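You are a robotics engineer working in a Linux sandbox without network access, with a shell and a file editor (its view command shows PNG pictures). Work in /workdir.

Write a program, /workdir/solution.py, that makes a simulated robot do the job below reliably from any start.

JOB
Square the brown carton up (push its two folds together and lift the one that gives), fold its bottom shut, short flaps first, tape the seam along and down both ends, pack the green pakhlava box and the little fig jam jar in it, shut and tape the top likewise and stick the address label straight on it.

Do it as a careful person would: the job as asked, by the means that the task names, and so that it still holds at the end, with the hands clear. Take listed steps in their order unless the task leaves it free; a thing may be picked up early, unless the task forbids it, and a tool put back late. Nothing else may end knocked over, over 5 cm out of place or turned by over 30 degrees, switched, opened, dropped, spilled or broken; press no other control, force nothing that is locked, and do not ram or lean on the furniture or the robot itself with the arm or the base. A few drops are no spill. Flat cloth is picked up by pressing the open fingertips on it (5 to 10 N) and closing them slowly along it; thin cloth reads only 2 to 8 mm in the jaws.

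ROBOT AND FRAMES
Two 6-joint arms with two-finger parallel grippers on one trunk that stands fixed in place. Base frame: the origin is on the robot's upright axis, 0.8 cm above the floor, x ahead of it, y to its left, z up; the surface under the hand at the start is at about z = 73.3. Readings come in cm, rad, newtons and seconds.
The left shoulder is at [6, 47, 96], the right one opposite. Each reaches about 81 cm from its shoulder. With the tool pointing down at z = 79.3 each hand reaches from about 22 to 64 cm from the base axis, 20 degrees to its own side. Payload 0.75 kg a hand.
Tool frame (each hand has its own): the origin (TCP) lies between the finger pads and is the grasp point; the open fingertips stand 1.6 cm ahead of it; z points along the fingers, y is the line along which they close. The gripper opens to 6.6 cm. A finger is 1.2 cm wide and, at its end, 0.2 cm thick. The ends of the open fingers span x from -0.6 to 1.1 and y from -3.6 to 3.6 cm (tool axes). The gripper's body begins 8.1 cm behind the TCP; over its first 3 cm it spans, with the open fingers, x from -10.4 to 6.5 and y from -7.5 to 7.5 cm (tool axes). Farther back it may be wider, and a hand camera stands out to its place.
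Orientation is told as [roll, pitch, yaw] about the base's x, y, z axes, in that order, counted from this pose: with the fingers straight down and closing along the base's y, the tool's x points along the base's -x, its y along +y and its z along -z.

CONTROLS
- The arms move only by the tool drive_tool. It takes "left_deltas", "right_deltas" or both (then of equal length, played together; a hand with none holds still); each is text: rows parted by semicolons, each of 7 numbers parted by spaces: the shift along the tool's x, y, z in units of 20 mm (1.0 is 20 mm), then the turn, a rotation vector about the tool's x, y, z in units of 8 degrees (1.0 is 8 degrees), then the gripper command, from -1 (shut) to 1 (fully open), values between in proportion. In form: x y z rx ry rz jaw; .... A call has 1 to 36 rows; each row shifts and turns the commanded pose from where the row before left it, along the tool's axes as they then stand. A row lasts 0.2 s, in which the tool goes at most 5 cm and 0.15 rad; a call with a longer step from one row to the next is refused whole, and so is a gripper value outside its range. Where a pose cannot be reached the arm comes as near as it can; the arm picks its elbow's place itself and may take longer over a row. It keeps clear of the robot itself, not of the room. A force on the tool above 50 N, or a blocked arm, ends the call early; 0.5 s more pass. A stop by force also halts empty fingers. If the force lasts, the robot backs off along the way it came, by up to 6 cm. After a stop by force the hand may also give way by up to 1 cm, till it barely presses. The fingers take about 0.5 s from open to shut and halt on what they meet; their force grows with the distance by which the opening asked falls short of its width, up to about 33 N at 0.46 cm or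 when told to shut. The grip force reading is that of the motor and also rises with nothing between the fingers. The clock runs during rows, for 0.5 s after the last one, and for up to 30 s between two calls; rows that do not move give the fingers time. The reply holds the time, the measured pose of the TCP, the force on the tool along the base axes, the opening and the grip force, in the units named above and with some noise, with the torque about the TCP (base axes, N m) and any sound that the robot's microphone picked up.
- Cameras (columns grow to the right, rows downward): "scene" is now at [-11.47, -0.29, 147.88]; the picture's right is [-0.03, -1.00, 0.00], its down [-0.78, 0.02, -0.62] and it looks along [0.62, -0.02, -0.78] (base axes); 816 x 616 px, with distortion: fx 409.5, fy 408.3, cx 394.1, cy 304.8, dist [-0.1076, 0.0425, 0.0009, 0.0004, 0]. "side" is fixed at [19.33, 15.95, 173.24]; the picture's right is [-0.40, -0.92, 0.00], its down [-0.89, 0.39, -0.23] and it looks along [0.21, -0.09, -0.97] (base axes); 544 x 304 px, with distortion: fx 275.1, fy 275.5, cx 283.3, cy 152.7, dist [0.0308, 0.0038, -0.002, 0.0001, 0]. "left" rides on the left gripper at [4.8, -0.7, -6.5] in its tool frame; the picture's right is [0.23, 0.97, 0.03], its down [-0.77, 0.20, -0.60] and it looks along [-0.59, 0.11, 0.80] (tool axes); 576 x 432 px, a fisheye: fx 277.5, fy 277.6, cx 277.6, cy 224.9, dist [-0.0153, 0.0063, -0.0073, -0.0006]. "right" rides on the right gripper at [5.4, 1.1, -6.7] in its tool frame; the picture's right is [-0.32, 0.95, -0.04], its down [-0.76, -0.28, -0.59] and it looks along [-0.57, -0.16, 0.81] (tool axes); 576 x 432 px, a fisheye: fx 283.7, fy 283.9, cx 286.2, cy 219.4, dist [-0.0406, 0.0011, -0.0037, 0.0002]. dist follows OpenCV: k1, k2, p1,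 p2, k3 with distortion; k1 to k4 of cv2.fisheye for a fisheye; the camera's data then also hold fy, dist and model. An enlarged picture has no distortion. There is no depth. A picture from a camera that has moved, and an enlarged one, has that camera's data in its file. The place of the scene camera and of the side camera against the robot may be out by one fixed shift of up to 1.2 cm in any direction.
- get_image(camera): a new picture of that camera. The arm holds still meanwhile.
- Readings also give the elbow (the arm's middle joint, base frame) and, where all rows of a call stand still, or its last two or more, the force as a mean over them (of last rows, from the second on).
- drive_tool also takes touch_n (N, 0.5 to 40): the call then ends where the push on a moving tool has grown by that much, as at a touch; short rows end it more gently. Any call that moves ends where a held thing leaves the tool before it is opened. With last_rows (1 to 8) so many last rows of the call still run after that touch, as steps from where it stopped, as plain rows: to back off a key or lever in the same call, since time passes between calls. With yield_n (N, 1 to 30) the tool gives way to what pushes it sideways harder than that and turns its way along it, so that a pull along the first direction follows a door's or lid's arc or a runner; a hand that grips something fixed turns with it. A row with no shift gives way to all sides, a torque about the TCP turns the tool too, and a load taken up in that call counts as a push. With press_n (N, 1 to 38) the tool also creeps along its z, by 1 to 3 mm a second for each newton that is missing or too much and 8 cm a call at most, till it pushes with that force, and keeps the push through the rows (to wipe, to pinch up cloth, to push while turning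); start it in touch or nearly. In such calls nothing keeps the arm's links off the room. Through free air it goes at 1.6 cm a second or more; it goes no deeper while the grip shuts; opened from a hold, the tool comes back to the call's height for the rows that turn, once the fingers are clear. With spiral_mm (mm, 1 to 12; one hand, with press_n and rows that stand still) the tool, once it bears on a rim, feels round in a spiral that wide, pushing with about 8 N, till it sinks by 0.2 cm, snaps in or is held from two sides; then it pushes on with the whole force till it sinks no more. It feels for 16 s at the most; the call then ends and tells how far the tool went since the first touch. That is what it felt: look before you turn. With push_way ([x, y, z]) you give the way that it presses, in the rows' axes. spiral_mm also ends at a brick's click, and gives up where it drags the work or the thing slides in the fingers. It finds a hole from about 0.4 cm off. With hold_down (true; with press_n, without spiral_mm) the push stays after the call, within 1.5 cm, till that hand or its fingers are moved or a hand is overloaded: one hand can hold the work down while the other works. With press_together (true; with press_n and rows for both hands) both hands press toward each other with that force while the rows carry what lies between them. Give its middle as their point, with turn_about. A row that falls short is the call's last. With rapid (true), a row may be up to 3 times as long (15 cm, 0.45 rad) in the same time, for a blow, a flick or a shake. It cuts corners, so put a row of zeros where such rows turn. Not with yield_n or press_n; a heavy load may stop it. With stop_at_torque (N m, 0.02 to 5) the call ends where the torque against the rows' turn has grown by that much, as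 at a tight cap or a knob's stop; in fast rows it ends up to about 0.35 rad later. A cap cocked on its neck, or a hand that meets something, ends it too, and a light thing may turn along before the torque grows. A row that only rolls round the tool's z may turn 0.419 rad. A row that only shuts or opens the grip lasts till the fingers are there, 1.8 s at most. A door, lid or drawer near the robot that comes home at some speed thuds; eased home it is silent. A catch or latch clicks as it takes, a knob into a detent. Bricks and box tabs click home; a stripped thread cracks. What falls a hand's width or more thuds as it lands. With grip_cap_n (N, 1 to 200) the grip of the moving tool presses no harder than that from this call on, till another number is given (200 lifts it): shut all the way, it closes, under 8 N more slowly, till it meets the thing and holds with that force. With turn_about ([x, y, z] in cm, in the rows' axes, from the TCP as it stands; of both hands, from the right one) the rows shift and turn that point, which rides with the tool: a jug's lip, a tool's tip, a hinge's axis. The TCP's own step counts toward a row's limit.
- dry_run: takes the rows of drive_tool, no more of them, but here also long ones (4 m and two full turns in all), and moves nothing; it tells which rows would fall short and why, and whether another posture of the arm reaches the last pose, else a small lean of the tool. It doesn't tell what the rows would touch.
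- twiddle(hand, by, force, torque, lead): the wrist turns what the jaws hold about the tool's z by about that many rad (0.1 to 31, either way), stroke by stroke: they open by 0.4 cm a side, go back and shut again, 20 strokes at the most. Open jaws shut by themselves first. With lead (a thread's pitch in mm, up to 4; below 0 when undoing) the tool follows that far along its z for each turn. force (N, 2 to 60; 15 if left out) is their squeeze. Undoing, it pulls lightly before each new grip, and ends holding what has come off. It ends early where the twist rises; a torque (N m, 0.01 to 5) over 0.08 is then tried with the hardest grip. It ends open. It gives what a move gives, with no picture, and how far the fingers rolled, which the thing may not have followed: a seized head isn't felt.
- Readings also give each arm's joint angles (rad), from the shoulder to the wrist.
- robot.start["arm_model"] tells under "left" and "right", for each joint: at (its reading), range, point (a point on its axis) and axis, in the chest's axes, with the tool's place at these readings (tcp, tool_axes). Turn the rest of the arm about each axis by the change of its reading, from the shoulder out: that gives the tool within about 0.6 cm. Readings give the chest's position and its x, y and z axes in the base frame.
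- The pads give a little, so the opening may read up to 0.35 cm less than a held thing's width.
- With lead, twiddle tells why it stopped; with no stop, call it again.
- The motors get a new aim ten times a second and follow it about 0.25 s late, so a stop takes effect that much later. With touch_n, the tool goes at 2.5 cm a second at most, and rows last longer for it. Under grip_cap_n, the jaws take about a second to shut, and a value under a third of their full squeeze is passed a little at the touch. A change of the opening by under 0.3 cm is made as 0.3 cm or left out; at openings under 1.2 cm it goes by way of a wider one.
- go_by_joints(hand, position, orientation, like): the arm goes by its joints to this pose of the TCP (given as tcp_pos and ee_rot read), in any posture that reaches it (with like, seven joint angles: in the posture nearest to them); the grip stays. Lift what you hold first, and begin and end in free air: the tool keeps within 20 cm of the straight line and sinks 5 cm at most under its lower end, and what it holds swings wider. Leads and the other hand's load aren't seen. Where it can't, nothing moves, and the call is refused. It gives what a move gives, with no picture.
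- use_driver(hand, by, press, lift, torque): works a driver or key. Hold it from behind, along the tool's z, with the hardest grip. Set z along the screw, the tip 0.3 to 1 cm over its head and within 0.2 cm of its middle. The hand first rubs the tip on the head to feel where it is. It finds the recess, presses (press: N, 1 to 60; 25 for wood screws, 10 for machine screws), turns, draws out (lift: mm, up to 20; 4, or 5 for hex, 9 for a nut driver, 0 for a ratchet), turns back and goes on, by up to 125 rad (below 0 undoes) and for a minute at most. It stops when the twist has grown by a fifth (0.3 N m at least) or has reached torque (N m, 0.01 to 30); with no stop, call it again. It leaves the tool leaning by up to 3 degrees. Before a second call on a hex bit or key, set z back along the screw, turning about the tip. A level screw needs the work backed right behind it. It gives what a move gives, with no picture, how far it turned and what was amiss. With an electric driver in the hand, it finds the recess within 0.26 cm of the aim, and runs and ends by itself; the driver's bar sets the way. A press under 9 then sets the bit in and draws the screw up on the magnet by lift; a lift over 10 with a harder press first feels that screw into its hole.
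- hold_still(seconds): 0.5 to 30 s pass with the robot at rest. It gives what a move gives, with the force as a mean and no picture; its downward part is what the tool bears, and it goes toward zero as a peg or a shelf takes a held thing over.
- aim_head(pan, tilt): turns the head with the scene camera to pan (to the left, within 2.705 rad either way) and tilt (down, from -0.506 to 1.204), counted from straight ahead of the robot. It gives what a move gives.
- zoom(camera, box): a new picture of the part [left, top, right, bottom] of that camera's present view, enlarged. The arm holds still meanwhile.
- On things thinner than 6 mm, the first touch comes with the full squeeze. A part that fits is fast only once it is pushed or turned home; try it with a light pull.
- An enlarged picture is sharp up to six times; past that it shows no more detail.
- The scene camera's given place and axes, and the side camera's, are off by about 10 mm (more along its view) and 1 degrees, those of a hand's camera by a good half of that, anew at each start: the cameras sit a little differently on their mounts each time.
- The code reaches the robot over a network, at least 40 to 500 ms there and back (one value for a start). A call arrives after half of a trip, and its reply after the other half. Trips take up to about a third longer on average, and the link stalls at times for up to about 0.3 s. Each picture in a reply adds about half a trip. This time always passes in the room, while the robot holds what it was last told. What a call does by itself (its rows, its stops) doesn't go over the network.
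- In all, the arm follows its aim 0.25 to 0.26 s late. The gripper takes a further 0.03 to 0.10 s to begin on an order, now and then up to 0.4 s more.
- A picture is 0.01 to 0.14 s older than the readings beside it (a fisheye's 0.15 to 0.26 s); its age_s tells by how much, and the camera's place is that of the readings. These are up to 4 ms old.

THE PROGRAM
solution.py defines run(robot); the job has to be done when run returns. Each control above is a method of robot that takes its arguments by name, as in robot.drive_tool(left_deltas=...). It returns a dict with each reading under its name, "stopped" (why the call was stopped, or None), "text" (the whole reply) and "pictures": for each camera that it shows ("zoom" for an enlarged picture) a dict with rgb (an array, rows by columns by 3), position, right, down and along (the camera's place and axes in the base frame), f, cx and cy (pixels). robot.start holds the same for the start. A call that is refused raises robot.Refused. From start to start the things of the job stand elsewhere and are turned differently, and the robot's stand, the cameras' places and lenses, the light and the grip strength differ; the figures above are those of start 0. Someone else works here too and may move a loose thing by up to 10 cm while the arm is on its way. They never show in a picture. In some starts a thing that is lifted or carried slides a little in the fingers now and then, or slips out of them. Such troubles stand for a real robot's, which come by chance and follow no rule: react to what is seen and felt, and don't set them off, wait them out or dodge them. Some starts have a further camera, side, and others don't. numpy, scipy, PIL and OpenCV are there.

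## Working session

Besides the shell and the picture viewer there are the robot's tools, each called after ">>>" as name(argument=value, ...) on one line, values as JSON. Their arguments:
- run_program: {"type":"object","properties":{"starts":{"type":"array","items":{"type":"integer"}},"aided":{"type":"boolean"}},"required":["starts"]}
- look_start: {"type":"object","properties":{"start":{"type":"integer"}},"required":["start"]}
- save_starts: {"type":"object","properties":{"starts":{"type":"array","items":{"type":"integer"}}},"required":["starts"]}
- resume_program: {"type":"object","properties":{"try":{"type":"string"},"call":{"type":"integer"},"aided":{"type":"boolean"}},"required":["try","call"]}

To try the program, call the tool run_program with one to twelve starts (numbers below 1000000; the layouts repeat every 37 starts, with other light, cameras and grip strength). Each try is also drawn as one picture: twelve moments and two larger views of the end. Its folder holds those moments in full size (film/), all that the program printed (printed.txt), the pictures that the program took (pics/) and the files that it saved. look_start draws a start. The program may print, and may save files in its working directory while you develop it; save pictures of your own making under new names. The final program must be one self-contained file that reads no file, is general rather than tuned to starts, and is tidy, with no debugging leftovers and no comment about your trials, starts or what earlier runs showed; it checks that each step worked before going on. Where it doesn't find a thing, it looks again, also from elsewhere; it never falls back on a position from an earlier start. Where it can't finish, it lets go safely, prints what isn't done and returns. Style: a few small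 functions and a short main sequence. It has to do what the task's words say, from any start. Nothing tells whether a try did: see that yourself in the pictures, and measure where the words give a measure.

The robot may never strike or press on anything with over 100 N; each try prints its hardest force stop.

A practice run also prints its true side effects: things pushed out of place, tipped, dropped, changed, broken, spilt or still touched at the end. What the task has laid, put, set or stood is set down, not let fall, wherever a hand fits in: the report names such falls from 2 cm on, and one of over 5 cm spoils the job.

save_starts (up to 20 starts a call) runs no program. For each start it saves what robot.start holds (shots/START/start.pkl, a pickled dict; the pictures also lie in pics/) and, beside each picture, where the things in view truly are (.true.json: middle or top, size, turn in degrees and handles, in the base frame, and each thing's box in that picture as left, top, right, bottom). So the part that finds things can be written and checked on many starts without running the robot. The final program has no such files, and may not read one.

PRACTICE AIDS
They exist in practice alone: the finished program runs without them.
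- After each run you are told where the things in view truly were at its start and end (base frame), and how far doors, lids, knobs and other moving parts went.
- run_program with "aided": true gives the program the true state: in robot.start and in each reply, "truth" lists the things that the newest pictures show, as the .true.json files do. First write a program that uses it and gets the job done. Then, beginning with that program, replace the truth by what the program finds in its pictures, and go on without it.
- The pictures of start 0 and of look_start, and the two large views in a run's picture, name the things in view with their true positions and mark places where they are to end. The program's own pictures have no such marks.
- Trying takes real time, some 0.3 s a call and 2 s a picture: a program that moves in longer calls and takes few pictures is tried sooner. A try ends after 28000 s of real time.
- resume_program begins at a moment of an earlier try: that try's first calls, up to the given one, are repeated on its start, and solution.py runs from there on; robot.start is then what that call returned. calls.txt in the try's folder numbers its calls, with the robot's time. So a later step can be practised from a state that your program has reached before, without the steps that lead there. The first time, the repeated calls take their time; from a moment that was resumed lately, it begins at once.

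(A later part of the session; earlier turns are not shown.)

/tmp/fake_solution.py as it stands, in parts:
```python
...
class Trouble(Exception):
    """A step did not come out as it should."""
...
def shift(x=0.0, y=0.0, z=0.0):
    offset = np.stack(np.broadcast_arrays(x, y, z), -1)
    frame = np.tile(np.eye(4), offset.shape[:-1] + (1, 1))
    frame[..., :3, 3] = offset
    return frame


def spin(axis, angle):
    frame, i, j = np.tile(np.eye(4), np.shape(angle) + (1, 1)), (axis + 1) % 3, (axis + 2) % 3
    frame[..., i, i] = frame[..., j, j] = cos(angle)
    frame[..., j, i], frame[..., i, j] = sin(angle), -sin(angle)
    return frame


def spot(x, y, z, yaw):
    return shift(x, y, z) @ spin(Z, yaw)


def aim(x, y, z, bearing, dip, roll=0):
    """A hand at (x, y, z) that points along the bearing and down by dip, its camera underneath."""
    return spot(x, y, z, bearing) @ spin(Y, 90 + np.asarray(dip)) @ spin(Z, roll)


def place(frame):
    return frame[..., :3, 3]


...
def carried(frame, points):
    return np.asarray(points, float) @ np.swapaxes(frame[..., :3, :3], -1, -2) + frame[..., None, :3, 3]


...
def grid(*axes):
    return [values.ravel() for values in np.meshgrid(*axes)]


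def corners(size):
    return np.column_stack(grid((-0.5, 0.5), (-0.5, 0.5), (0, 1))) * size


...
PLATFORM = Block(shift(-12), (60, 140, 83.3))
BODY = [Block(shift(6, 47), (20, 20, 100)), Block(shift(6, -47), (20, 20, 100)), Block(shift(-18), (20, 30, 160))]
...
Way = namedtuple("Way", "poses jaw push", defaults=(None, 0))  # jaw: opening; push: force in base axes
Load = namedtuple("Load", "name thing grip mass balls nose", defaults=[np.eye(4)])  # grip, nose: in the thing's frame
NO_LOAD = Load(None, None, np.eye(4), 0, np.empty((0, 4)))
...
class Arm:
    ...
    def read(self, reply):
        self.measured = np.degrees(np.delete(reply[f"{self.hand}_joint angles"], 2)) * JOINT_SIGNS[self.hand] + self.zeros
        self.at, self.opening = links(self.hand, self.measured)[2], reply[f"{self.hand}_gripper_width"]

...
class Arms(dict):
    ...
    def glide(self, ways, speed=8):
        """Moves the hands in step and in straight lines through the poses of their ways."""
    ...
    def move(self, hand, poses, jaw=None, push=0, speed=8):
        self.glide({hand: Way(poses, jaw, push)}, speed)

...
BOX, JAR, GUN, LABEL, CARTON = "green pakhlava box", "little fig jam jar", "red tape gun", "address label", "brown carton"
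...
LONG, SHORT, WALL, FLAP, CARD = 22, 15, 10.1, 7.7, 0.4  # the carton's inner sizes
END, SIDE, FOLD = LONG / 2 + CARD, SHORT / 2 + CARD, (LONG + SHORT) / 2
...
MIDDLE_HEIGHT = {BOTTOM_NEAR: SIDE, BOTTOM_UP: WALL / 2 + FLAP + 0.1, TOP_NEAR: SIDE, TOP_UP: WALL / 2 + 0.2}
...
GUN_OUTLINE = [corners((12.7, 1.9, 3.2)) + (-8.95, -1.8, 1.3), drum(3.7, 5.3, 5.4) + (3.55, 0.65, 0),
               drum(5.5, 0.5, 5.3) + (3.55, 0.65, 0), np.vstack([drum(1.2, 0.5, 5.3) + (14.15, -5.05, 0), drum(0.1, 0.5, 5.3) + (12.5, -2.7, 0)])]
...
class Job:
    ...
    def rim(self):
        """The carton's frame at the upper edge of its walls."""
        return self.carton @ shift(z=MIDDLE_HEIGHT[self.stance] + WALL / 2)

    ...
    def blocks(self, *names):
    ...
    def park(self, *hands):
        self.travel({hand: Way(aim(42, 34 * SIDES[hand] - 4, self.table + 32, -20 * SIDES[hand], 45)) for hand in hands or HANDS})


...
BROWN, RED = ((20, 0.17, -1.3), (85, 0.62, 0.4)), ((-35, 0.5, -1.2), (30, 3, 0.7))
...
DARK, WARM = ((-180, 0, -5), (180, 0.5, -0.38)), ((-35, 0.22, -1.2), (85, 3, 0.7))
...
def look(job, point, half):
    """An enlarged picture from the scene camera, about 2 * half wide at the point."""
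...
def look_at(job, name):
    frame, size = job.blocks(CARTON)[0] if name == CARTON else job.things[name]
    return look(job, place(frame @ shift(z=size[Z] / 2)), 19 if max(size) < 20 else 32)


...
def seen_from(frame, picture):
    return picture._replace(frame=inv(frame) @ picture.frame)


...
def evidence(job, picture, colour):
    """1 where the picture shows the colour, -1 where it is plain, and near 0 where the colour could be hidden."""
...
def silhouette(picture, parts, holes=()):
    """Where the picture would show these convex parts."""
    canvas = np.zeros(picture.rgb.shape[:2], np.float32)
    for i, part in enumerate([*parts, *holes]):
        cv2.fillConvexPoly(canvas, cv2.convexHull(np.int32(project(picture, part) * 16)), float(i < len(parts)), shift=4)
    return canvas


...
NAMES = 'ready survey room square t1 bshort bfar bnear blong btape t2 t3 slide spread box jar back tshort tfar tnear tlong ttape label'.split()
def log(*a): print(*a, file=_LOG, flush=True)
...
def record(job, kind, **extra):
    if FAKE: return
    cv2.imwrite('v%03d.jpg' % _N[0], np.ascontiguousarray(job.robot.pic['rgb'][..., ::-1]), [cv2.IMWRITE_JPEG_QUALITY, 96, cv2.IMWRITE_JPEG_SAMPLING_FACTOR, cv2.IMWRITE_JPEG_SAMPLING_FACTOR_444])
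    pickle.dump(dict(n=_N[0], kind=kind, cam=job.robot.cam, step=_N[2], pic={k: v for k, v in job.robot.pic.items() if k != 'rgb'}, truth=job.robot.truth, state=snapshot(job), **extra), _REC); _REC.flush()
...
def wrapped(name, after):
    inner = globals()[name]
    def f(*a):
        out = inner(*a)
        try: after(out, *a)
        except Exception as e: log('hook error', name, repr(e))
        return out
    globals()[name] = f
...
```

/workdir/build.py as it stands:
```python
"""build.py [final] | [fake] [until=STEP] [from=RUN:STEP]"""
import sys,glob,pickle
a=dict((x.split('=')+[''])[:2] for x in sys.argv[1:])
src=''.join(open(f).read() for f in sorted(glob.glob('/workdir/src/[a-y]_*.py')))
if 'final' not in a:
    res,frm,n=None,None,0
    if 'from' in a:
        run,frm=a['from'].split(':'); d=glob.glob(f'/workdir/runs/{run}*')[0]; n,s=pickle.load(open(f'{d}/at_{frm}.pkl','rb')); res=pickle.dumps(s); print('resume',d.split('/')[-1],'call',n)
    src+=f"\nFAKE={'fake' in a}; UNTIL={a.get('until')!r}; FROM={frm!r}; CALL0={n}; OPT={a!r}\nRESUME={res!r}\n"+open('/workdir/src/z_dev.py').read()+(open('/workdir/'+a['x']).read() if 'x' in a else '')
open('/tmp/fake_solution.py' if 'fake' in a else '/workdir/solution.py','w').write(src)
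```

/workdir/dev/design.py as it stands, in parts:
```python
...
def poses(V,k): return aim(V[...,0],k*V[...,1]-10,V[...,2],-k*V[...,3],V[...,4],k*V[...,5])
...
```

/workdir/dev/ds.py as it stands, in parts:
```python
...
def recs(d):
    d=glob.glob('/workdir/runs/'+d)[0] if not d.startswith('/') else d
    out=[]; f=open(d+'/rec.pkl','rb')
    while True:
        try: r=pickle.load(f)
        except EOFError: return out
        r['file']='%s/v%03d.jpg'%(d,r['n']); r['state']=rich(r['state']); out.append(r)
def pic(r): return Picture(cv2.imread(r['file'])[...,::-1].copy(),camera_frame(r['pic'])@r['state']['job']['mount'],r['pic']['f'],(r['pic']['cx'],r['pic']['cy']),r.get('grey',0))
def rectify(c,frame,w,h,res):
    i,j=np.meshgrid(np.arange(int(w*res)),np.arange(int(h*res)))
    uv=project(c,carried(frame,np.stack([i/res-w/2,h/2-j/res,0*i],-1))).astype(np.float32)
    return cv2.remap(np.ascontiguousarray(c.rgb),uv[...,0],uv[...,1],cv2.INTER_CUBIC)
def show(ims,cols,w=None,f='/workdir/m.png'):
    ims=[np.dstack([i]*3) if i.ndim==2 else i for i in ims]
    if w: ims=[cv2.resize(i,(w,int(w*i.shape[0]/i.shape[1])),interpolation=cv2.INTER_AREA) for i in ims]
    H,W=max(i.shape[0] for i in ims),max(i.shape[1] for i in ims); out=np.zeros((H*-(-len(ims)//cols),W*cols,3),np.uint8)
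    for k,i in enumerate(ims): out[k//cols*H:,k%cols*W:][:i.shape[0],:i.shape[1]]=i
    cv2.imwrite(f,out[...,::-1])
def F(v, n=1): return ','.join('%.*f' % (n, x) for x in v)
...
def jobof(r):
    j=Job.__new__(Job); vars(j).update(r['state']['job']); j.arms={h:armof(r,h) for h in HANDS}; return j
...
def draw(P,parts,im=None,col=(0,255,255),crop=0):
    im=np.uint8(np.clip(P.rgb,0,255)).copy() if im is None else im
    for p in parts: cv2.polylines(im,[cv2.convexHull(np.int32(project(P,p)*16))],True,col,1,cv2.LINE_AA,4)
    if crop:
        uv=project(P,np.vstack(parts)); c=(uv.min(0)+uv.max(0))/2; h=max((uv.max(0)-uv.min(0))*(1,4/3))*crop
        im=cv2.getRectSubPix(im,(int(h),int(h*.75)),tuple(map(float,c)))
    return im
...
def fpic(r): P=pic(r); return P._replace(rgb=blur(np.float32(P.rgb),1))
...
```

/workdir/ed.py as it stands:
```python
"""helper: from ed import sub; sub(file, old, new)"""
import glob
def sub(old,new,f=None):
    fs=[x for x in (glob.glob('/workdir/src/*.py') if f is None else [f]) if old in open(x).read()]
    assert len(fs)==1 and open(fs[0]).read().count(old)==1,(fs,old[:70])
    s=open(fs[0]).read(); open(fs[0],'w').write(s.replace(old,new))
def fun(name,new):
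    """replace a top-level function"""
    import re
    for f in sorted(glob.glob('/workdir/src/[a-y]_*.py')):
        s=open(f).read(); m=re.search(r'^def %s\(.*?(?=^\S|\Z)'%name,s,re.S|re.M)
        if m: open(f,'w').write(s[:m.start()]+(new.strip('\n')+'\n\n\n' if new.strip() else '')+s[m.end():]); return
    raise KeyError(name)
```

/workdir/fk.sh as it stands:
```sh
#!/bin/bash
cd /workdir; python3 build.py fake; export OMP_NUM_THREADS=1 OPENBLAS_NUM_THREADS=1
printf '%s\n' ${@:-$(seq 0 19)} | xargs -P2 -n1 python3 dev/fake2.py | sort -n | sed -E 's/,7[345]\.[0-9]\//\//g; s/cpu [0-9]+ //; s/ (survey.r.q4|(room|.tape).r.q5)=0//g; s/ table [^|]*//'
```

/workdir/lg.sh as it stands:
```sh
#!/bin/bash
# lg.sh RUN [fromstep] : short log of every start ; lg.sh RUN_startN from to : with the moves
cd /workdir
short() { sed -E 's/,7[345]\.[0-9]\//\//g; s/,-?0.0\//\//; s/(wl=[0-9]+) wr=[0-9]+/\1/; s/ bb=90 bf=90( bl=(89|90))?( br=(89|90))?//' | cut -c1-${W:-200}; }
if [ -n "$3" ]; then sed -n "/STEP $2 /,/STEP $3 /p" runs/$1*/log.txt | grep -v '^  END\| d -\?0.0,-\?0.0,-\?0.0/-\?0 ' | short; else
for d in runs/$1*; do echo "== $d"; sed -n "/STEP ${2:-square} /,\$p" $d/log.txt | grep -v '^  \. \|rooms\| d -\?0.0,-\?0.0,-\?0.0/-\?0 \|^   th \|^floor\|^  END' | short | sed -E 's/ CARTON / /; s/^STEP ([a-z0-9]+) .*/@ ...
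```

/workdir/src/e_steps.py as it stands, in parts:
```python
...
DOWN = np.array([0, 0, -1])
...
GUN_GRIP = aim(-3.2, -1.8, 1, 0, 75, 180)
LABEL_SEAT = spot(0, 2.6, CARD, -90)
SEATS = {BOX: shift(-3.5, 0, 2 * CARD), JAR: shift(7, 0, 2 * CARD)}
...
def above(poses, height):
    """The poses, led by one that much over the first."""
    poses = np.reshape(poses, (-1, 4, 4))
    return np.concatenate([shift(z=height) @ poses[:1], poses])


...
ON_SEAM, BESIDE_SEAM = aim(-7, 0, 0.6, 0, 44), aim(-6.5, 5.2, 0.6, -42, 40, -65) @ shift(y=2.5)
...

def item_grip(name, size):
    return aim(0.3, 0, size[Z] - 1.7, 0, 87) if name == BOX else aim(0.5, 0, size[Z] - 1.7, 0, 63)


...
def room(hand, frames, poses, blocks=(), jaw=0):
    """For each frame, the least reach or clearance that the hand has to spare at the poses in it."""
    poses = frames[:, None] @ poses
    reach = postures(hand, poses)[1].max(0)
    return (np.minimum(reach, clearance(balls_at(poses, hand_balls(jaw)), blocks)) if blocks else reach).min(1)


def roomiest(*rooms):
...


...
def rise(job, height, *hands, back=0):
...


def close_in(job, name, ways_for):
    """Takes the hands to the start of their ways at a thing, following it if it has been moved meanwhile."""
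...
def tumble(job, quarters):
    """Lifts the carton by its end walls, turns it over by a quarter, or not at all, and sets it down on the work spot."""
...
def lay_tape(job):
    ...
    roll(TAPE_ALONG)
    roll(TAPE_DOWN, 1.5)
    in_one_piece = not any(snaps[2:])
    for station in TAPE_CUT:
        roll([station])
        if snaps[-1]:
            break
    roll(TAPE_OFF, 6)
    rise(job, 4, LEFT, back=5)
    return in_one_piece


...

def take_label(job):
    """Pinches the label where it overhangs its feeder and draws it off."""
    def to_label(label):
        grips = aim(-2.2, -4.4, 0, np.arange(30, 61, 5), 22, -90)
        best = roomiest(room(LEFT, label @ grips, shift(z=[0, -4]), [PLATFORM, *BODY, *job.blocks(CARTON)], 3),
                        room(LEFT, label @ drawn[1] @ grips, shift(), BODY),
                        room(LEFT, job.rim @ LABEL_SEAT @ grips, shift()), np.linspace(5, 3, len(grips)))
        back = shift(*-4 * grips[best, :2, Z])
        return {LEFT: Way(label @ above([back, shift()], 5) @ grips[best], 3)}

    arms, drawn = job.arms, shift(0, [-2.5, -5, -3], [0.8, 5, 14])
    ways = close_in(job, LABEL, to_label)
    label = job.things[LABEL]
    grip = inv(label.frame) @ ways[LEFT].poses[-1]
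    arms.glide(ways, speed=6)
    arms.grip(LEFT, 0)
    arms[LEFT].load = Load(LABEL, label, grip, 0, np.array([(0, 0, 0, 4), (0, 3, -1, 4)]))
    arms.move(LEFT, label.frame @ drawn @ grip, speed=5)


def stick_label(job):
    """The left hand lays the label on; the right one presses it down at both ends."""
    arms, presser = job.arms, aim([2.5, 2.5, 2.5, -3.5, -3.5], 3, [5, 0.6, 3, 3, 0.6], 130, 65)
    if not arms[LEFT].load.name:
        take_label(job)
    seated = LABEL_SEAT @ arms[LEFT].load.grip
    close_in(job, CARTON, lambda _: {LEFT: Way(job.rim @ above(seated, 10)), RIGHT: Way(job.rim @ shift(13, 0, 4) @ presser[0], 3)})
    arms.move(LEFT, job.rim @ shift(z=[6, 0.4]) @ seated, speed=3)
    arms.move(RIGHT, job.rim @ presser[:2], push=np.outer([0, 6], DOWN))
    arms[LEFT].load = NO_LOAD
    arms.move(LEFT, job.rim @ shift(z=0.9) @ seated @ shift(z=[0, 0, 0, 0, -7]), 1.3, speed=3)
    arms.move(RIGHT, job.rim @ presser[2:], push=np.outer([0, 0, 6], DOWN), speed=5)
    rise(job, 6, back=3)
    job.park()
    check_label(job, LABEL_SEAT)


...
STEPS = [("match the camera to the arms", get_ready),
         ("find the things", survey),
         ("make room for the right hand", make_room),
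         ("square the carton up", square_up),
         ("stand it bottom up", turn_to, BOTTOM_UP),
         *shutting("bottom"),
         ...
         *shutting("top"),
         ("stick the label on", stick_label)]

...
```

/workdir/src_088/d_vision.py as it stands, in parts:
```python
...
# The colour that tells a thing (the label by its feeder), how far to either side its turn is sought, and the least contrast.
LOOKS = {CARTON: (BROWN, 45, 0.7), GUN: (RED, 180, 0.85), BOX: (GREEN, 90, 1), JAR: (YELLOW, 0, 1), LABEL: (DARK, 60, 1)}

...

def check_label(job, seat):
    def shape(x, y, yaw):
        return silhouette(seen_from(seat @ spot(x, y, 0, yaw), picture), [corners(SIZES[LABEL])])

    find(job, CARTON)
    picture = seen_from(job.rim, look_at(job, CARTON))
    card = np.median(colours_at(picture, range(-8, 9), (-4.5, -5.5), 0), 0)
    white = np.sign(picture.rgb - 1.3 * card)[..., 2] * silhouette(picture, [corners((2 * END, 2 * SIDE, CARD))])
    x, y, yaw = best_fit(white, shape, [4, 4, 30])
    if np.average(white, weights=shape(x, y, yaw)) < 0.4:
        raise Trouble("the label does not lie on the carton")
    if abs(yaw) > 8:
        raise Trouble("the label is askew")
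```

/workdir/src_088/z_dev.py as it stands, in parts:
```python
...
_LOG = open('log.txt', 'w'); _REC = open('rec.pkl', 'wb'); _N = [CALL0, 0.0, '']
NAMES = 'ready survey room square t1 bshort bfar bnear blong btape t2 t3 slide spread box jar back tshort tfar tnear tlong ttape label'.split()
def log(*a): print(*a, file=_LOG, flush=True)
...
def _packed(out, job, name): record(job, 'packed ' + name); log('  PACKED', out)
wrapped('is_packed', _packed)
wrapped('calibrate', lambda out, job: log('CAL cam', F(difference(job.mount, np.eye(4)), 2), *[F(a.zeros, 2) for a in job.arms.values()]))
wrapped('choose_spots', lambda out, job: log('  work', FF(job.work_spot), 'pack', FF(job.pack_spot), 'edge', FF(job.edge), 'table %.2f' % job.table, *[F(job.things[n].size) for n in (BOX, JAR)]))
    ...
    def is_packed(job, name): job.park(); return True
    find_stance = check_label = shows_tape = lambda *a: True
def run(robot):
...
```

```bash
cd /workdir; grep -h "  LABEL" runs/08[5-8]*/log.txt | head -24 | tr '\n' ';'; W=150 ./lg.sh 089_start19 btape t2 | grep -v travel
```

```text
  LABEL 0.0,0.2,-0.6 0.88;  LABEL -0.7,0.1,1.5 0.93;  LABEL -0.8,0.6,3.2 0.93;  LABEL -0.9,-0.1,0.5 1.00;  LABEL -0.7,0.0,4.3 0.97;  LABEL 0.7,-0.1,-1.0 0.93;  LABEL -0.7,-0.1,5.6 0.95;  LABEL -0.7,-0.3,2.0 0.99;  LABEL -0.9,-0.3,1.1 0.99;  LABEL 1.7,-1.5,21.7 0.81;  LABEL 1.2,-1.3,11.4 0.74;  LABEL 1.2,-1.3,11.3 0.74;  LABEL 1.0,-1.3,11.9 0.73;  LABEL 1.0,-1.2,11.7 0.74;  LABEL -0.4,0.6,0.7 0.99;STEP btape 149 t=361
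  150 SEE carton s q1.22 43.4,-13.8/-59 d 0.0,-0.0/1 v 90 err -0.7,0.2/0.3 bb=49 bf=51 bl=87 br=87 wl=90
      153 0.6,0.5/-0 bb=49 bf=51 bl=87 br=87 wl=90
  . 155 take_gun:1222 r e=-0.1,0.1,-0.1 r0 F=-6,1,4 w5.5
      156 0.6,0.5/-0 bb=49 bf=51 bl=87 br=87 wl=90
  . 157 grip:424 r e=0.0,-0.1,-0.1 r1 F=-5,-0,8 w2.2
      158 0.6,0.5/-0 bb=49 bf=51 bl=87 br=87 wl=90
      160 0.6,0.5/-0 bb=49 bf=51 bl=87 br=87 wl=90
      163 0.6,0.5/-1 bb=49 bf=51 bl=87 br=87 wl=90
  gun: grip -3.5,-1.8,0.8 dip 68
      167 0.5,0.5/-0 bb=49 bf=51 bl=87 br=87 wl=90
  . 168 lay_tape:1277 l e=-0.5,0.4,-0.3 r2 F=3,-4,27 w6.4
      169 0.5,0.6/-0 wl=89
  . 170 roll:1264 l e=-0.5,0.4,-0.3 r2 F=-1,1,26 w6.4 r e=-0.2,0.1,-0.2 r1 F=13,-2,-3 w2.2 heard: rip
    roller 12.2,-0.2,-4.2 q 17,-1,117,102,15,-106
      171 0.5,0.6/-0 wl=89
  . 172 roll:1264 l e=-0.5,0.3,-0.3 r2 F=0,0,28 w6.4 r e=-0.2,0.6,-0.1 r2 F=5,-4,-8 w2.2 heard: rip
    roller 11.4,-0.1,-1.2 q 18,-3,113,80,15,-83
      173 0.5,0.6/-0 wl=89
  . 174 roll:1264 l e=-0.4,0.4,-0.4 r2 F=-0,-1,24 w6.4 r e=-0.2,0.5,-0.3 r2 F=-4,-5,1 w2.2 heard: rip, rip, rip
    roller 2.4,0.0,0.9 q 47,-4,109,-69,21,63
      175 0.7,0.6/-0 wl=89
  . 176 lay_tape:1282 l e=0.1,0.5,-0.7 r2 F=6,-1,22 w5.2
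      177 -0.2,0.5/1 wl=89
  . 178 roll:1264 l e=0.1,0.4,-0.7 r2 F=7,-1,21 w5.2 r e=-0.3,0.6,0.3 r2 F=-1,-11,4 w2.2 heard: rip, rip, rip, rip, rip
    roller -11.5,0.5,0.4 q 83,35,72,-85,68,46
      179 -0.2,0.5/1 wl=89
  . 180 roll:1264 l e=0.0,0.3,-0.7 r3 F=-4,4,17 w5.2 r e=-0.3,-0.0,-0.0 r2 F=-2,23,-6 w2.2 heard: rip
    roller -13.2,-0.3,-2.5 q 87,50,59,-88,75,38
      181 0.1,0.6/2 wl=89
  . 182 roll:1264 l e=-0.0,0.3,-0.7 r3 F=2,-3,18 w5.2 r e=-0.5,0.1,0.1 r1 F=-4,6,0 w2.2
    roller -13.2,-0.4,-3.9 q 87,51,60,-88,75,40
      183 0.1,0.6/2 wl=89
  . 184 roll:1264 l e=-0.0,0.3,-0.7 r3 F=6,-5,18 w5.2 r e=-0.4,-0.1,-0.1 r1 F=-0,19,-6 w2.2 heard: rip
    roller -13.1,-0.6,-4.3 q 82,32,78,-82,63,59
      185 0.1,0.6/2 wl=89
  . 186 roll:1264 l e=-0.0,0.3,-0.8 r3 F=13,-12,20 w5.2 r e=-0.6,-0.1,0.1 r1 F=-2,19,-6 w2.2 heard: snap
    roller -12.9,-0.6,-4.0 q 80,26,84,-81,59,65
      187 0.1,0.6/2 wl=89
  . 188 roll:1264 l e=0.0,0.3,-0.7 r3 F=8,-7,20 w5.2 r e=0.1,0.1,-0.2 r1 F=5,9,-2 w2.2
    roller -0.7,0.1,7.4 q 57,-2,95,-59,37,46
      189 0.1,0.6/2 wl=89
  . 190 rise:963 l e=-0.3,0.1,-0.4 r1 F=13,-10,0 w5.0
      191 -1.2,0.7/2 wl=89
      193 -1.2,0.7/2 wl=89
      195 -1.2,0.7/2 wl=89
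  . 196 set_down:1234 r e=0.3,0.0,0.2 r1 F=0,0,3 w2.2
      197 -1.2,0.7/2 wl=89
  . 198 grip:424 r e=0.2,-0.0,0.0 r0 F=0,0,3 w5.0
      199 -1.2,0.7/2 wl=89
  . 200 rise:963 r e=0.0,-0.1,0.0 r0 F=8,-0,-3 w5.0
      201 -1.2,0.7/2 wl=89
  202 SEE gun s q1.18 45.2,-45.4/-3 d 0.7,0.8/0 v 100,100 err -0.8,0.8/0.5 
      204 -1.2,0.7/2 wl=89
  205 SEE carton s q1.18 42.7,-12.2/-57 d -1.7,0.2/2 v 90 err -0.7,0.2/-0.1 wl=89
      208 0.5,0.5/0 wl=89
  TAPE -8 0.28 6,-16,-64 True
  TAPE 0 0.28 6,-16,-65 True
  TAPE 8 0.27 5,-17,-67 True
  TAPE -11 0.28 19,10,11 True
  TAPE -11 0.27 20,13,15 True
  TAPE 11 0.24 8,-9,-32 True
  TAPE 11 0.25 8,-8,-34 True
STEP t2 209 t=469
```

```bash
cd /workdir && for f in runs/08[5-8]*/log.txt; do sed -n '/STEP label/,$p' $f | grep -m1 'grip:' | cut -d' ' -f7-; done | tr '\n' ';'; cat > /tmp/l.py <<'EOF'
exec(open('/workdir/dev/ds.py').read())
ims=[]
R=[r for r in recs('088_start6') if r['n'] in (366,385,404)]
R+=[recs(d)[-1] for d in ('088_start19','088_start0','087_start18')]
for r in R:
    j=jobof(r); ims.append(rectify(pic(r),j.rim@shift(0,1,.4),20,15,20))
show(ims,3)
EOF
python3 /tmp/l.py
```

```text
e=0.1,0.0,-0.1 r0 F=-12,6,9 w0.4;e=0.4,0.1,0.5 r1 F=-10,6,10 w0.2;e=0.2,-0.0,0.2 r1 F=-13,6,13 w0.3;e=0.0,-0.1,0.5 r1 F=-9,6,10 w0.0;e=0.0,-0.1,0.4 r1 F=-13,6,12 w0.2;e=-0.1,0.0,0.1 r1 F=-8,3,10 w0.3;e=0.3,-0.2,0.6 r1 F=-11,5,15 w0.1;e=0.0,-0.1,0.3 r1 F=-10,8,11 w0.1;e=-0.1,0.1,0.2 r0 F=-12,4,12 w0.3;e=-0.1,-0.2,0.4 r1 F=-13,7,14 w0.2;e=-0.2,0.1,-0.1 r0 F=-10,3,10 w0.3;
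```

View /workdir/m.png

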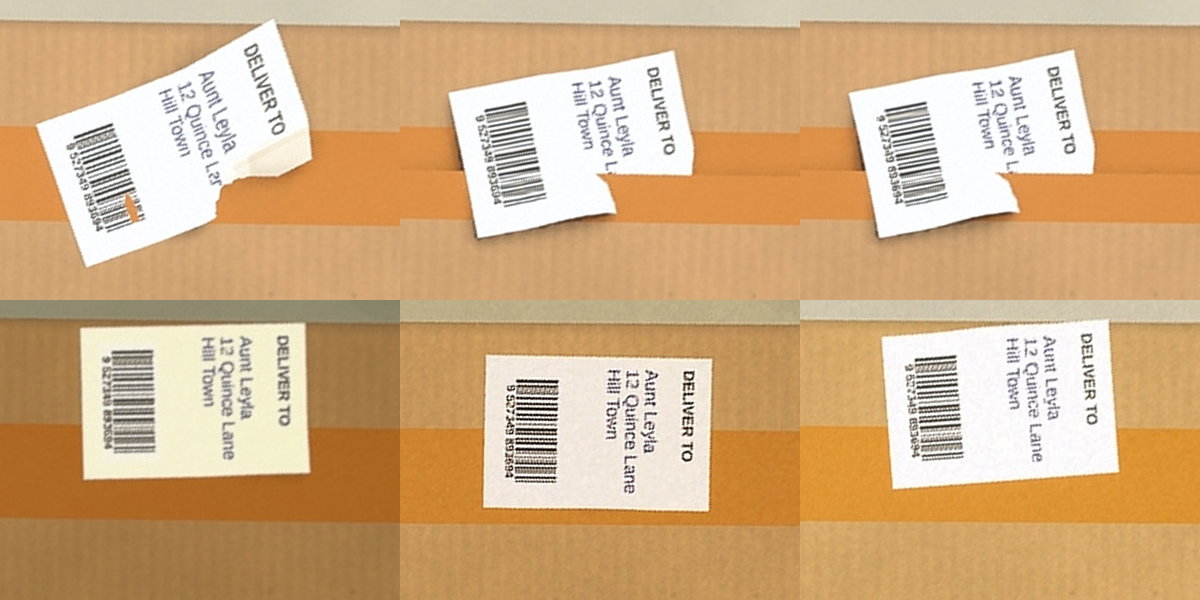

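```bash
cd /workdir && sed -n 298,306p src/e_steps.py; cat dev/x2.py | head -20; cat > /tmp/l.py <<'EOF'
exec(open('/workdir/dev/ds.py').read())
for d in sorted(glob.glob('/workdir/runs/08[78]_*')):
    out=[]
    for r in recs(d):
        if r['kind']==LABEL and r['step']=='label':
            j=jobof(r); P=fpic(r); f=r['result'][1]
            out.append(np.average(evidence(j,P,DARK),weights=silhouette(seen_from(f,P),[corners((6,6,0))+(0,1.5,0)])))
    print(d[-11:],F(out,2))
EOF
python3 /tmp/l.py; grep -h "SEE gun" runs/08[4-8]*/log.txt | awk '{print $5, $4, $12}' | sort | head -24 | tr '\n' ';'
```

```text
        return rolls[roomiest(room(hand, shift()[None], poses, [PLATFORM, *job.blocks(*job.things)]), 3 - abs(rolls) / 30)]

    arms = job.arms
    skew, offset = (0.6, 0) if job.stance == BOTTOM_NEAR else (0, 2.45)  # a skew grip keeps an open tube square
    before, after = (place(shift(z=MIDDLE_HEIGHT[stance]) @ spin(X, -90 * stance) @ shift(z=offset))
                     for stance in (job.stance, job.stance + quarters))
    parts = np.linspace(0, 1, 7)
    turned, goal = 90 * quarters * parts, job.work_spot @ shift(z=after[Z] - 1)
    rolled = {hand: best_roll(hand) for hand in HANDS}

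def _x(job):
    arms = job.arms; R = arms[RIGHT]
    def see(tag):
        look_at(job, CARTON); record(job, 'trace'); log(tag, _N[0], FF(inv(C) @ true_carton(job)), true_text(job))
    for a in arms.values(): a.lead = 0
    C = spot(46.4, -16.6, job.table, -78) @ shift(-7.5 + 0.5)
    job.carton = C; job.angle = 90
    x, y, z = place(inv(C) @ R.pose @ shift(0, -AJAR / 2, 5))
    at = lambda a: C @ at_fold(-1, x + 15 * cos(a), z - 15 + 15 * sin(a), np.interp(a, [90, 135], [50, 62]))
    for a in np.linspace(70, 89, 20): R.row(R.follow(at(a), R.joints), AJAR, 16 * DOWN - 2.5 * C[:3, 0])
    see('start')
    top = lambda a: C @ aim(-9 + 15 * cos(a), 0, 1.1 + 15 * sin(a), 0, 47)
    arms.move(LEFT, above(top(90), 3), push=np.outer([0, 14], DOWN)); see('pressed')
    rise(job, 0, RIGHT, back=5); see('right off')
    arms.move(LEFT, top(np.array([100, 112])), push=np.outer([14, 11], DOWN), speed=6); see('112')
    arms.move(LEFT, top(np.array([124, 135])), push=np.outer([8, 6], DOWN), speed=6); see('135')
    arms.wait(15); see('held')
    arms.move(LEFT, top(np.array([124, 112, 100, 90])), speed=4); see('up')
    rise(job, 0, LEFT, back=5); see('end')
087_start11 -0.99,-0.99
087_start14 -0.99,-0.99
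087_start15 -1.00,-1.00
087_start16 -1.00,-1.00
087_start18 -0.95,-0.95
/088_start0 -0.68,-0.76
/088_start1 -1.00,-1.00
088_start17 -0.97,-0.91
088_start19 -1.00,-1.00
/088_start6 -0.99,-1.00,1.00,1.00,1.00,1.00,1.00,1.00,1.00,1.00
/088_start9 -1.00,-1.00
q0.17 r -12.4,2.1/-13.8;q0.23 s 5.9,2.6/64.6;q0.34 s -18.0,12.0/-8.3;q0.56 s -16.5,7.3/0.5;q0.57 s -15.3,7.5/-1.4;q0.57 s -16.3,8.3/-1.2;q0.59 s -15.8,8.2/-0.8;q0.64 s 0.4,0.6/1.2;q0.68 s -0.2,0.9/1.0;q0.70 s 0.0,-0.2/1.0;q0.71 s 0.1,-0.1/0.8;q0.72 s 0.4,0.6/1.3;q0.74 s -0.0,0.7/0.2;q0.75 s ;q0.75 s 0.4,0.6/1.2;q0.80 s ;q0.80 s 0.1,-0.1/1.6;q0.80 s 0.4,0.7/1.6;q0.82 s 0.0,0.7/-0.2;q0.82 s 0.4,0.7/1.3;q0.85 s 0.1,-0.1/0.6;q0.85 s 0.9,1.0/2.7;q0.88 s -0.1,-0.3/-0.4;q0.89 r 0.7,0.4/2.6;
```

```bash
cd /workdir && cat > /tmp/l.py <<'EOF'
exec(open('/workdir/dev/ds.py').read())
ims=[]
for d in sorted(glob.glob('/workdir/runs/08[4-8]_*')):
    for r in recs(d):
        if r['kind']==GUN and r['result'][0]<0.85:
            print(d[-11:],r['n'],r['step'],r['cam'],'%.2f'%r['result'][0],end='; ')
            if d.endswith('088_start1') and len(ims)<12 or r['result'][0]<0.6 and len(ims)<4:
                j=jobof(r); P=fpic(r)._replace(frame=r['frame']); e=evidence(j,P,RED)
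                ims+= [draw(P,[carried(r['result'][1],p) for p in GUN_OUTLINE[:2]]),np.uint8(127+127*e)]
show(ims,4,340)
EOF
python3 /tmp/l.py
```

```text
087_start11 57 room scene 0.34; 087_start11 68 room scene 0.80; 087_start11 157 btape scene 0.70; 087_start11 185 btape scene 0.85; 087_start11 323 ttape scene 0.71; 087_start11 350 ttape scene 0.57; 087_start11 363 ttape scene 0.57; 087_start11 391 ttape scene 0.59; 087_start14 334 ttape scene 0.23; 087_start14 336 ttape scene 0.85; 087_start16 152 btape scene 0.80; 087_start16 338 ttape scene 0.75; 087_start18 343 ttape scene 0.68; /088_start1 235 btape scene 0.74; /088_start1 237 btape scene 0.82; /088_start1 239 btape right 0.17; 088_start17 56 room scene 0.64; 088_start17 154 btape scene 0.82; 088_start17 323 ttape scene 0.80; 088_start17 351 ttape scene 0.56; 088_start17 363 ttape scene 0.72; 088_start17 391 ttape scene 0.75; 
```

View /workdir/m.png

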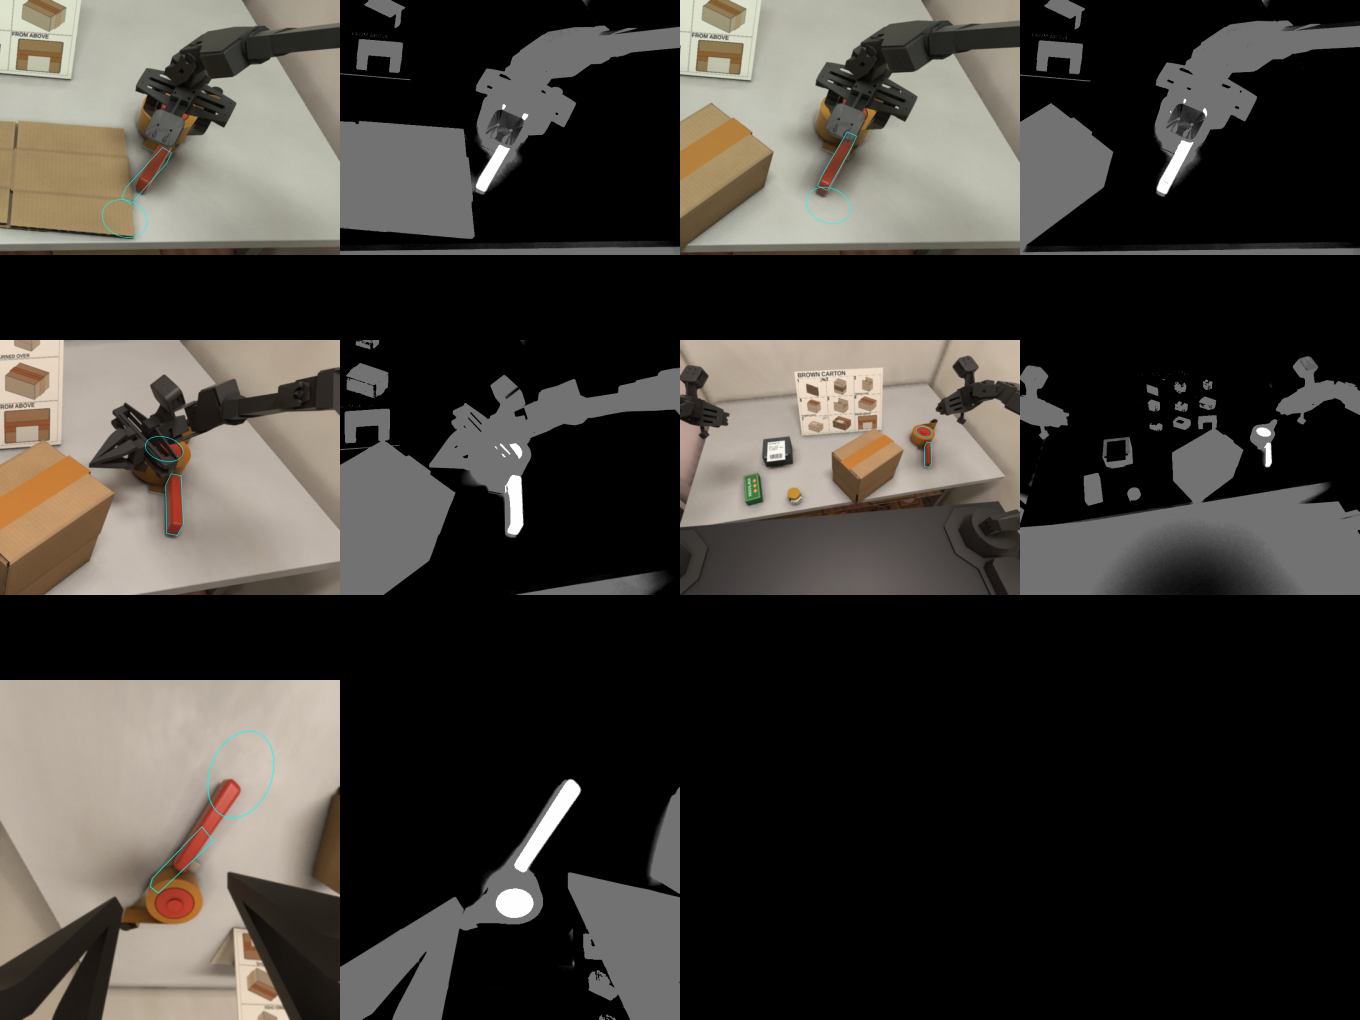

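```bash
cd /workdir && python3 - <<'EOF'
import glob,json
print(sorted(round(t['yaw']) for f in glob.glob('/workdir/shots/*/pics/*scene*.true.json') for t in (lambda j: j if isinstance(j,list) else j.get('things',j.get('truth',[])))(json.load(open(f))) if t['name']=='red tape gun'))
EOF
cat > /tmp/e.py <<'EOF'
from ed import *
sub("GUN: (RED, 180, 0.85)","GUN: (RED, 90, 0.65)")
sub("""    rise(job, 4, LEFT, back=5)
    return in_one_piece""","""    arms.move(LEFT, job.rim @ shift(0, [1.5, 4], 6) @ BESIDE_SEAM)
    return in_one_piece""")
sub("LABEL_SEAT = spot(0, 2.6, CARD, -90)","LABEL_SEAT, LABEL_PINCH = spot(0.5, 2.4, CARD, -90), spot(-2.2, -4.4, 0, 60)  # the pinch's x points to the far corner")
fun("take_label",'''
def take_label(job):
    """Pinches the label where it overhangs its feeder and draws it off."""
    def to_label(label):
        grips = LABEL_PINCH @ aim(0, 0, 0, np.arange(-30, 1, 5), 22, -90)
        best = roomiest(room(LEFT, label @ grips, shift(z=[0, -4]), [PLATFORM, *BODY, *job.blocks(CARTON)], 3),
                        room(LEFT, label @ drawn[1] @ grips, shift(), BODY),
                        room(LEFT, job.rim @ LABEL_SEAT @ grips, shift()), np.linspace(5, 3, len(grips)))
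        back = shift(*-4 * grips[best, :2, Z])
        return {LEFT: Way(label @ above([back, shift()], 5) @ grips[best], 3)}

    arms, drawn = job.arms, shift(0, [-2.5, -5, -3], [0.8, 5, 14])
    ways = close_in(job, LABEL, to_label)
    label = job.things[LABEL]
    grip = inv(label.frame) @ ways[LEFT].poses[-1]
    arms.move(LEFT, label.frame @ shift(y=0.3 * job.failures) @ inv(label.frame) @ ways[LEFT].poses, speed=6)
    arms.grip(LEFT, 0)
    arms.move(LEFT, label.frame @ drawn @ grip, speed=5)
    if not feeder_is_bare(job):
        raise Trouble("the fingers missed the label")
    arms[LEFT].load = Load(LABEL, label, grip, 0, np.array([(0, 0, -1, 4), (0, 2, -3, 4)]))


def lay_label(job):
    """The label's end hangs down, so it is laid on backward, trailing. The right hand tacks it before the left one lets go."""
    arms = job.arms
    laying = (LABEL_SEAT @ LABEL_PINCH @ shift([4, 2.5, 0.8, 0], 0, [9, 4.5, 1.8, 0.4]) @ spin(Y, [-18, -14, -6, 0])
              @ inv(LABEL_PINCH) @ arms[LEFT].load.grip)
    close_in(job, CARTON, lambda _: {LEFT: Way(job.rim @ laying), RIGHT: Way(job.rim @ on_label(16, 0, 8), 3)})
    arms.move(LEFT, job.rim @ laying, speed=3)
    arms.move(RIGHT, job.rim @ on_label(2.5, 0.5, [4.5, 0]), push=np.outer([0, 6], DOWN))
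    arms[LEFT].load = arms[LEFT].load._replace(name=None)
    arms.move(LEFT, job.rim @ shift(z=0.5) @ laying[-1] @ shift(z=[0, 0, 0, 0, -7]), 1.3, speed=3)
    arms[LEFT].load = NO_LOAD
''')
fun("stick_label",'''
def press_label(job):
    """Dabs the label down all over, as wiping would drag the carton along."""
    xs, ys, heights = grid((3.2, 0, -3.2), (1.6, -1.6), (2, 0, 0, 2))
    rise(job, 5, back=3)
    job.park(LEFT)
    job.arms.glide(close_in(job, CARTON, lambda _: {RIGHT: Way(job.rim @ on_label(xs, ys, heights), 3, np.outer(heights == 0, 5 * DOWN))}), 5)
    job.park()
    check_label(job, LABEL_SEAT)
''')
sub('''         ("stick the label on", stick_label)]''','''         ("take the label", take_label),
         ("lay it on the carton", lay_label),
         ("press it down", press_label)]''')
sub('''def item_grip(name, size):''','''def on_label(x, y, height):
    return shift(*place(LABEL_SEAT)) @ aim(x, y, np.add(height, 0.2), 130, 65)


def item_grip(name, size):''')
sub('''def check_label(job, seat):''','''def feeder_is_bare(job):
    picture = look_at(job, LABEL)
    bed = silhouette(seen_from(job.things[LABEL].frame, picture), [corners((6, 6, 0)) + (0, 1.5, 0)])
    return np.average(evidence(job, picture, DARK), weights=bed) > 0


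def check_label(job, seat):''')
sub("ttape label'.split()","ttape label lay press'.split()")
sub("find_stance = check_label = shows_tape =","find_stance = check_label = shows_tape = feeder_is_bare =")
sub("wrapped('is_packed', _packed)","wrapped('is_packed', _packed)\nwrapped('feeder_is_bare', lambda out, job: (record(job, 'bare'), log('  BARE', _N[0], out)))")
EOF
PYTHONPATH=. python3 /tmp/e.py; ./fk.sh 0 6 10 14 16 19
cat > dev/x3.py <<'EOF'

def _x(job):
    MIDDLE_HEIGHT[5] = SIDE
    tumble(job, 1)
    job.park(); look(job, place(job.work_spot), 25); record(job, 'side')
STEPS.append(('x', _x)); NAMES.append('x')
EOF
python3 build.py from=088_start6:label trace=lay x=dev/x3.py
```

```text
[11, 47, 61]
0 work 43.0,-14.0/-59 pack 35.8,-2.0/-59 edge 31.5,-5.0/0| DONE 348 t=753 ready.r.q4=0 btape.l.q2=0 ttape.r.q1=0 lay.both.gap=-2.8
6 work 43.0,-14.0/-59 pack 35.8,-2.0/-59 edge 31.5,-5.0/0| DONE 337 t=733 ready.r.q4=0 btape.l.q2=0 ttape.r.q1=0 lay.both.gap=-2.8
10 work 40.0,-12.0/-56 pack 34.4,-3.7/-56 edge 29.3,-5.0/0| DONE 346 t=752 ready.r.q4=0 box.l.littl=0.2 lay.both.gap=-2.8
14 work 40.0,-14.0/-59 pack 33.8,-3.7/-59 edge 27.3,-5.0/0| DONE 332 t=721 ready.r.q4=0 back.l.q3=0 lay.both.gap=-2.8
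16 work 37.0,-12.0/-53 pack 32.2,-5.6/-53 edge 24.1,-5.0/0| DONE 342 t=732 ready.r.q4=0 square.l.q1=0 lay.both.gap=-2.8
19 work 43.0,-14.0/-59 pack 35.8,-2.0/-59 edge 24.5,-5.0/0| DONE 349 t=773 ready.r.q4=0 btape.r.q3=0 btape.l.q2=0 jar.l.q3=0 ttape.r.q3=0 ttape.r.q1=0 lay.l.q1=0 lay.both.gap=-2.8
resume 088_start6 call 350
```

```bash
cd /workdir && for n in $(seq 0 19); do f=$(ls -d runs/0[78]*_start$n | while read d; do grep -l "STEP survey" $d/log.txt; done | tail -1); [ -n "$f" ] && echo -n "$n: $(grep -m1 'SEE gun' $f | awk '{print $6}') $(grep -m1 'SEE label' $f | awk '{print $6}' | sed 's/.*\///');  "; done
```

```text
0: 47.7,-40.6,74.0/10 -91;  1: 55.1,-44.8,74.0/-25 -85;  2:  ;  3: 51.7,-48.6,74.0/36 -55;  4:  ;  5: 45.9,-46.6,74.0/85 -99;  6: 59.4,-43.2,74.0/17 -96;  7:  ;  8: 43.9,-39.8,74.0/53 -108;  9: 47.4,-41.8,74.0/-17 -91;  10:  ;  11: 49.9,-43.3,74.0/-40 -89;  12: 45.7,-35.3,74.0/-7 -90;  13: 56.3,-53.0,74.0/-15 -92;  14: 55.0,-48.3,74.0/71 -66;  15: 52.0,-43.3,74.0/47 -95;  16: 39.3,-54.3,74.0/61 -97;  17: 45.0,-40.5,74.0/-35 -90;  18: 54.8,-43.5,74.0/37 -106;  19: 43.6,-35.3,74.0/-4 -84;  
```

>>> resume_program(try="088_start6", call=350, aided=true)

```text
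start 6: the program ran to its end; ended at 1008 s after 41 calls; force stops 0; side effects: none; picture: runs/090_start6/film.png
truly, at the start (base frame, cm): brown carton middle [49.3, -5.6, 73.4], turned -79.0 degrees; green pakhlava box middle [35.5, 30.1, 74.9], turned 38.0 degrees; brown carton inside top [44.9, -6.4, 81.1], turned -79.0 degrees; little fig jam jar middle [38.2, 18.6, 75.6], turned -108.0 degrees; address label middle [54.5, 25.2, 80.8], turned -97.0 degrees; brown carton left bottom flap middle [40.3, -3.8, 74.1], turned to 0.0 degrees (shut 90.0, open 0.0); brown carton front bottom flap middle [40.6, -7.3, 73.4], turned to 0.0 degrees (shut 90.0, open 0.0); label feeder middle [57.1, 24.9, 77.0], turned -97.0 degrees; brown carton back bottom flap middle [43.5, -22.0, 74.3], turned to 0.0 degrees (shut 90.0, open 0.0); brown carton left wall middle [48.7, -2.1, 74.1], turned to 2.0 degrees (shut 90.0, open 0.0); brown carton back wall middle [52.2, -20.3, 74.3], turned to 178.0 degrees (shut 90.0, open 0.0); brown carton left top flap middle [57.0, -0.5, 74.1], turned to 0.0 degrees (shut 90.0, open 0.0); brown carton front top flap middle [58.0, -3.9, 73.4], turned to 0.0 degrees (shut 90.0, open 0.0)
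truly, at the end (base frame, cm): brown carton middle [50.2, -10.8, 78.5], turned -61.0 degrees; green pakhlava box middle [46.4, -10.0, 75.5], turned -61.0 degrees; brown carton inside top [43.5, -14.5, 74.0], turned -61.0 degrees; little fig jam jar middle [50.8, -17.5, 76.3], turned -134.0 degrees; address label middle [46.3, -14.6, 83.7], turned -152.0 degrees; brown carton right top flap middle [47.0, -21.0, 83.2], turned to 90.0 degrees (shut 90.0, open 0.0); brown carton back top flap middle [40.1, -16.4, 83.5], turned to 90.2 degrees (shut 90.0, open 0.0); brown carton right wall middle [48.9, -24.3, 78.5], turned to 89.9 degrees (shut 90.0, open 0.0); label feeder middle [57.1, 24.9, 77.0], turned -97.0 degrees; brown carton back wall middle [36.7, -18.2, 78.5], turned to 90.1 degrees (shut 90.0, open 0.0); brown carton front top flap middle [46.9, -12.7, 83.5], turned to 90.3 degrees (shut 90.0, open 0.0); red tape gun middle [60.2, -45.3, 76.1], turned 16.0 degrees; brown carton left top flap middle [39.9, -8.1, 83.2], turned to 90.0 degrees (shut 90.0, open 0.0); brown carton back bottom flap middle [40.1, -16.4, 73.4], turned to 90.0 degrees (shut 90.0, open 0.0); brown carton front bottom flap middle [46.9, -12.7, 73.4], turned to 90.0 degrees (shut 90.0, open 0.0); brown carton left wall middle [38.1, -4.7, 78.5], turned to 89.9 degrees (shut 90.0, open 0.0)
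truly, parts that move: brown carton left bottom flap turns from 90 (shut) to 0 (open) degrees: 0 at the start, 0 to 115.2 on the way, 89.7 at the end; brown carton front bottom flap turns from 90 (shut) to 0 (open) degrees: 0 at the start, 0 to 90.3 on the way, 90 at the end; brown carton back bottom flap turns from 90 (shut) to 0 (open) degrees: 0 at the start, -0.7 to 90.3 on the way, 90 at the end; brown carton left wall turns from 90 (shut) to 0 (open) degrees: 2 at the start, 2 to 135 on the way, 89.9 at the end; brown carton back wall turns from 90 (shut) to 0 (open) degrees: 178 at the start, 45 to 178 on the way, 90.1 at the end; brown carton left top flap turns from 90 (shut) to 0 (open) degrees: 0 at the start, 0 to 114.4 on the way, 90 at the end; brown carton front top flap turns from 90 (shut) to 0 (open) degrees: 0 at the start, -33 to 90.3 on the way, 90.3 at the end; brown carton back top flap turns from 90 (shut) to 0 (open) degrees: 0 at the start, -36.5 to 90.3 on the way, 90.2 at the end
```

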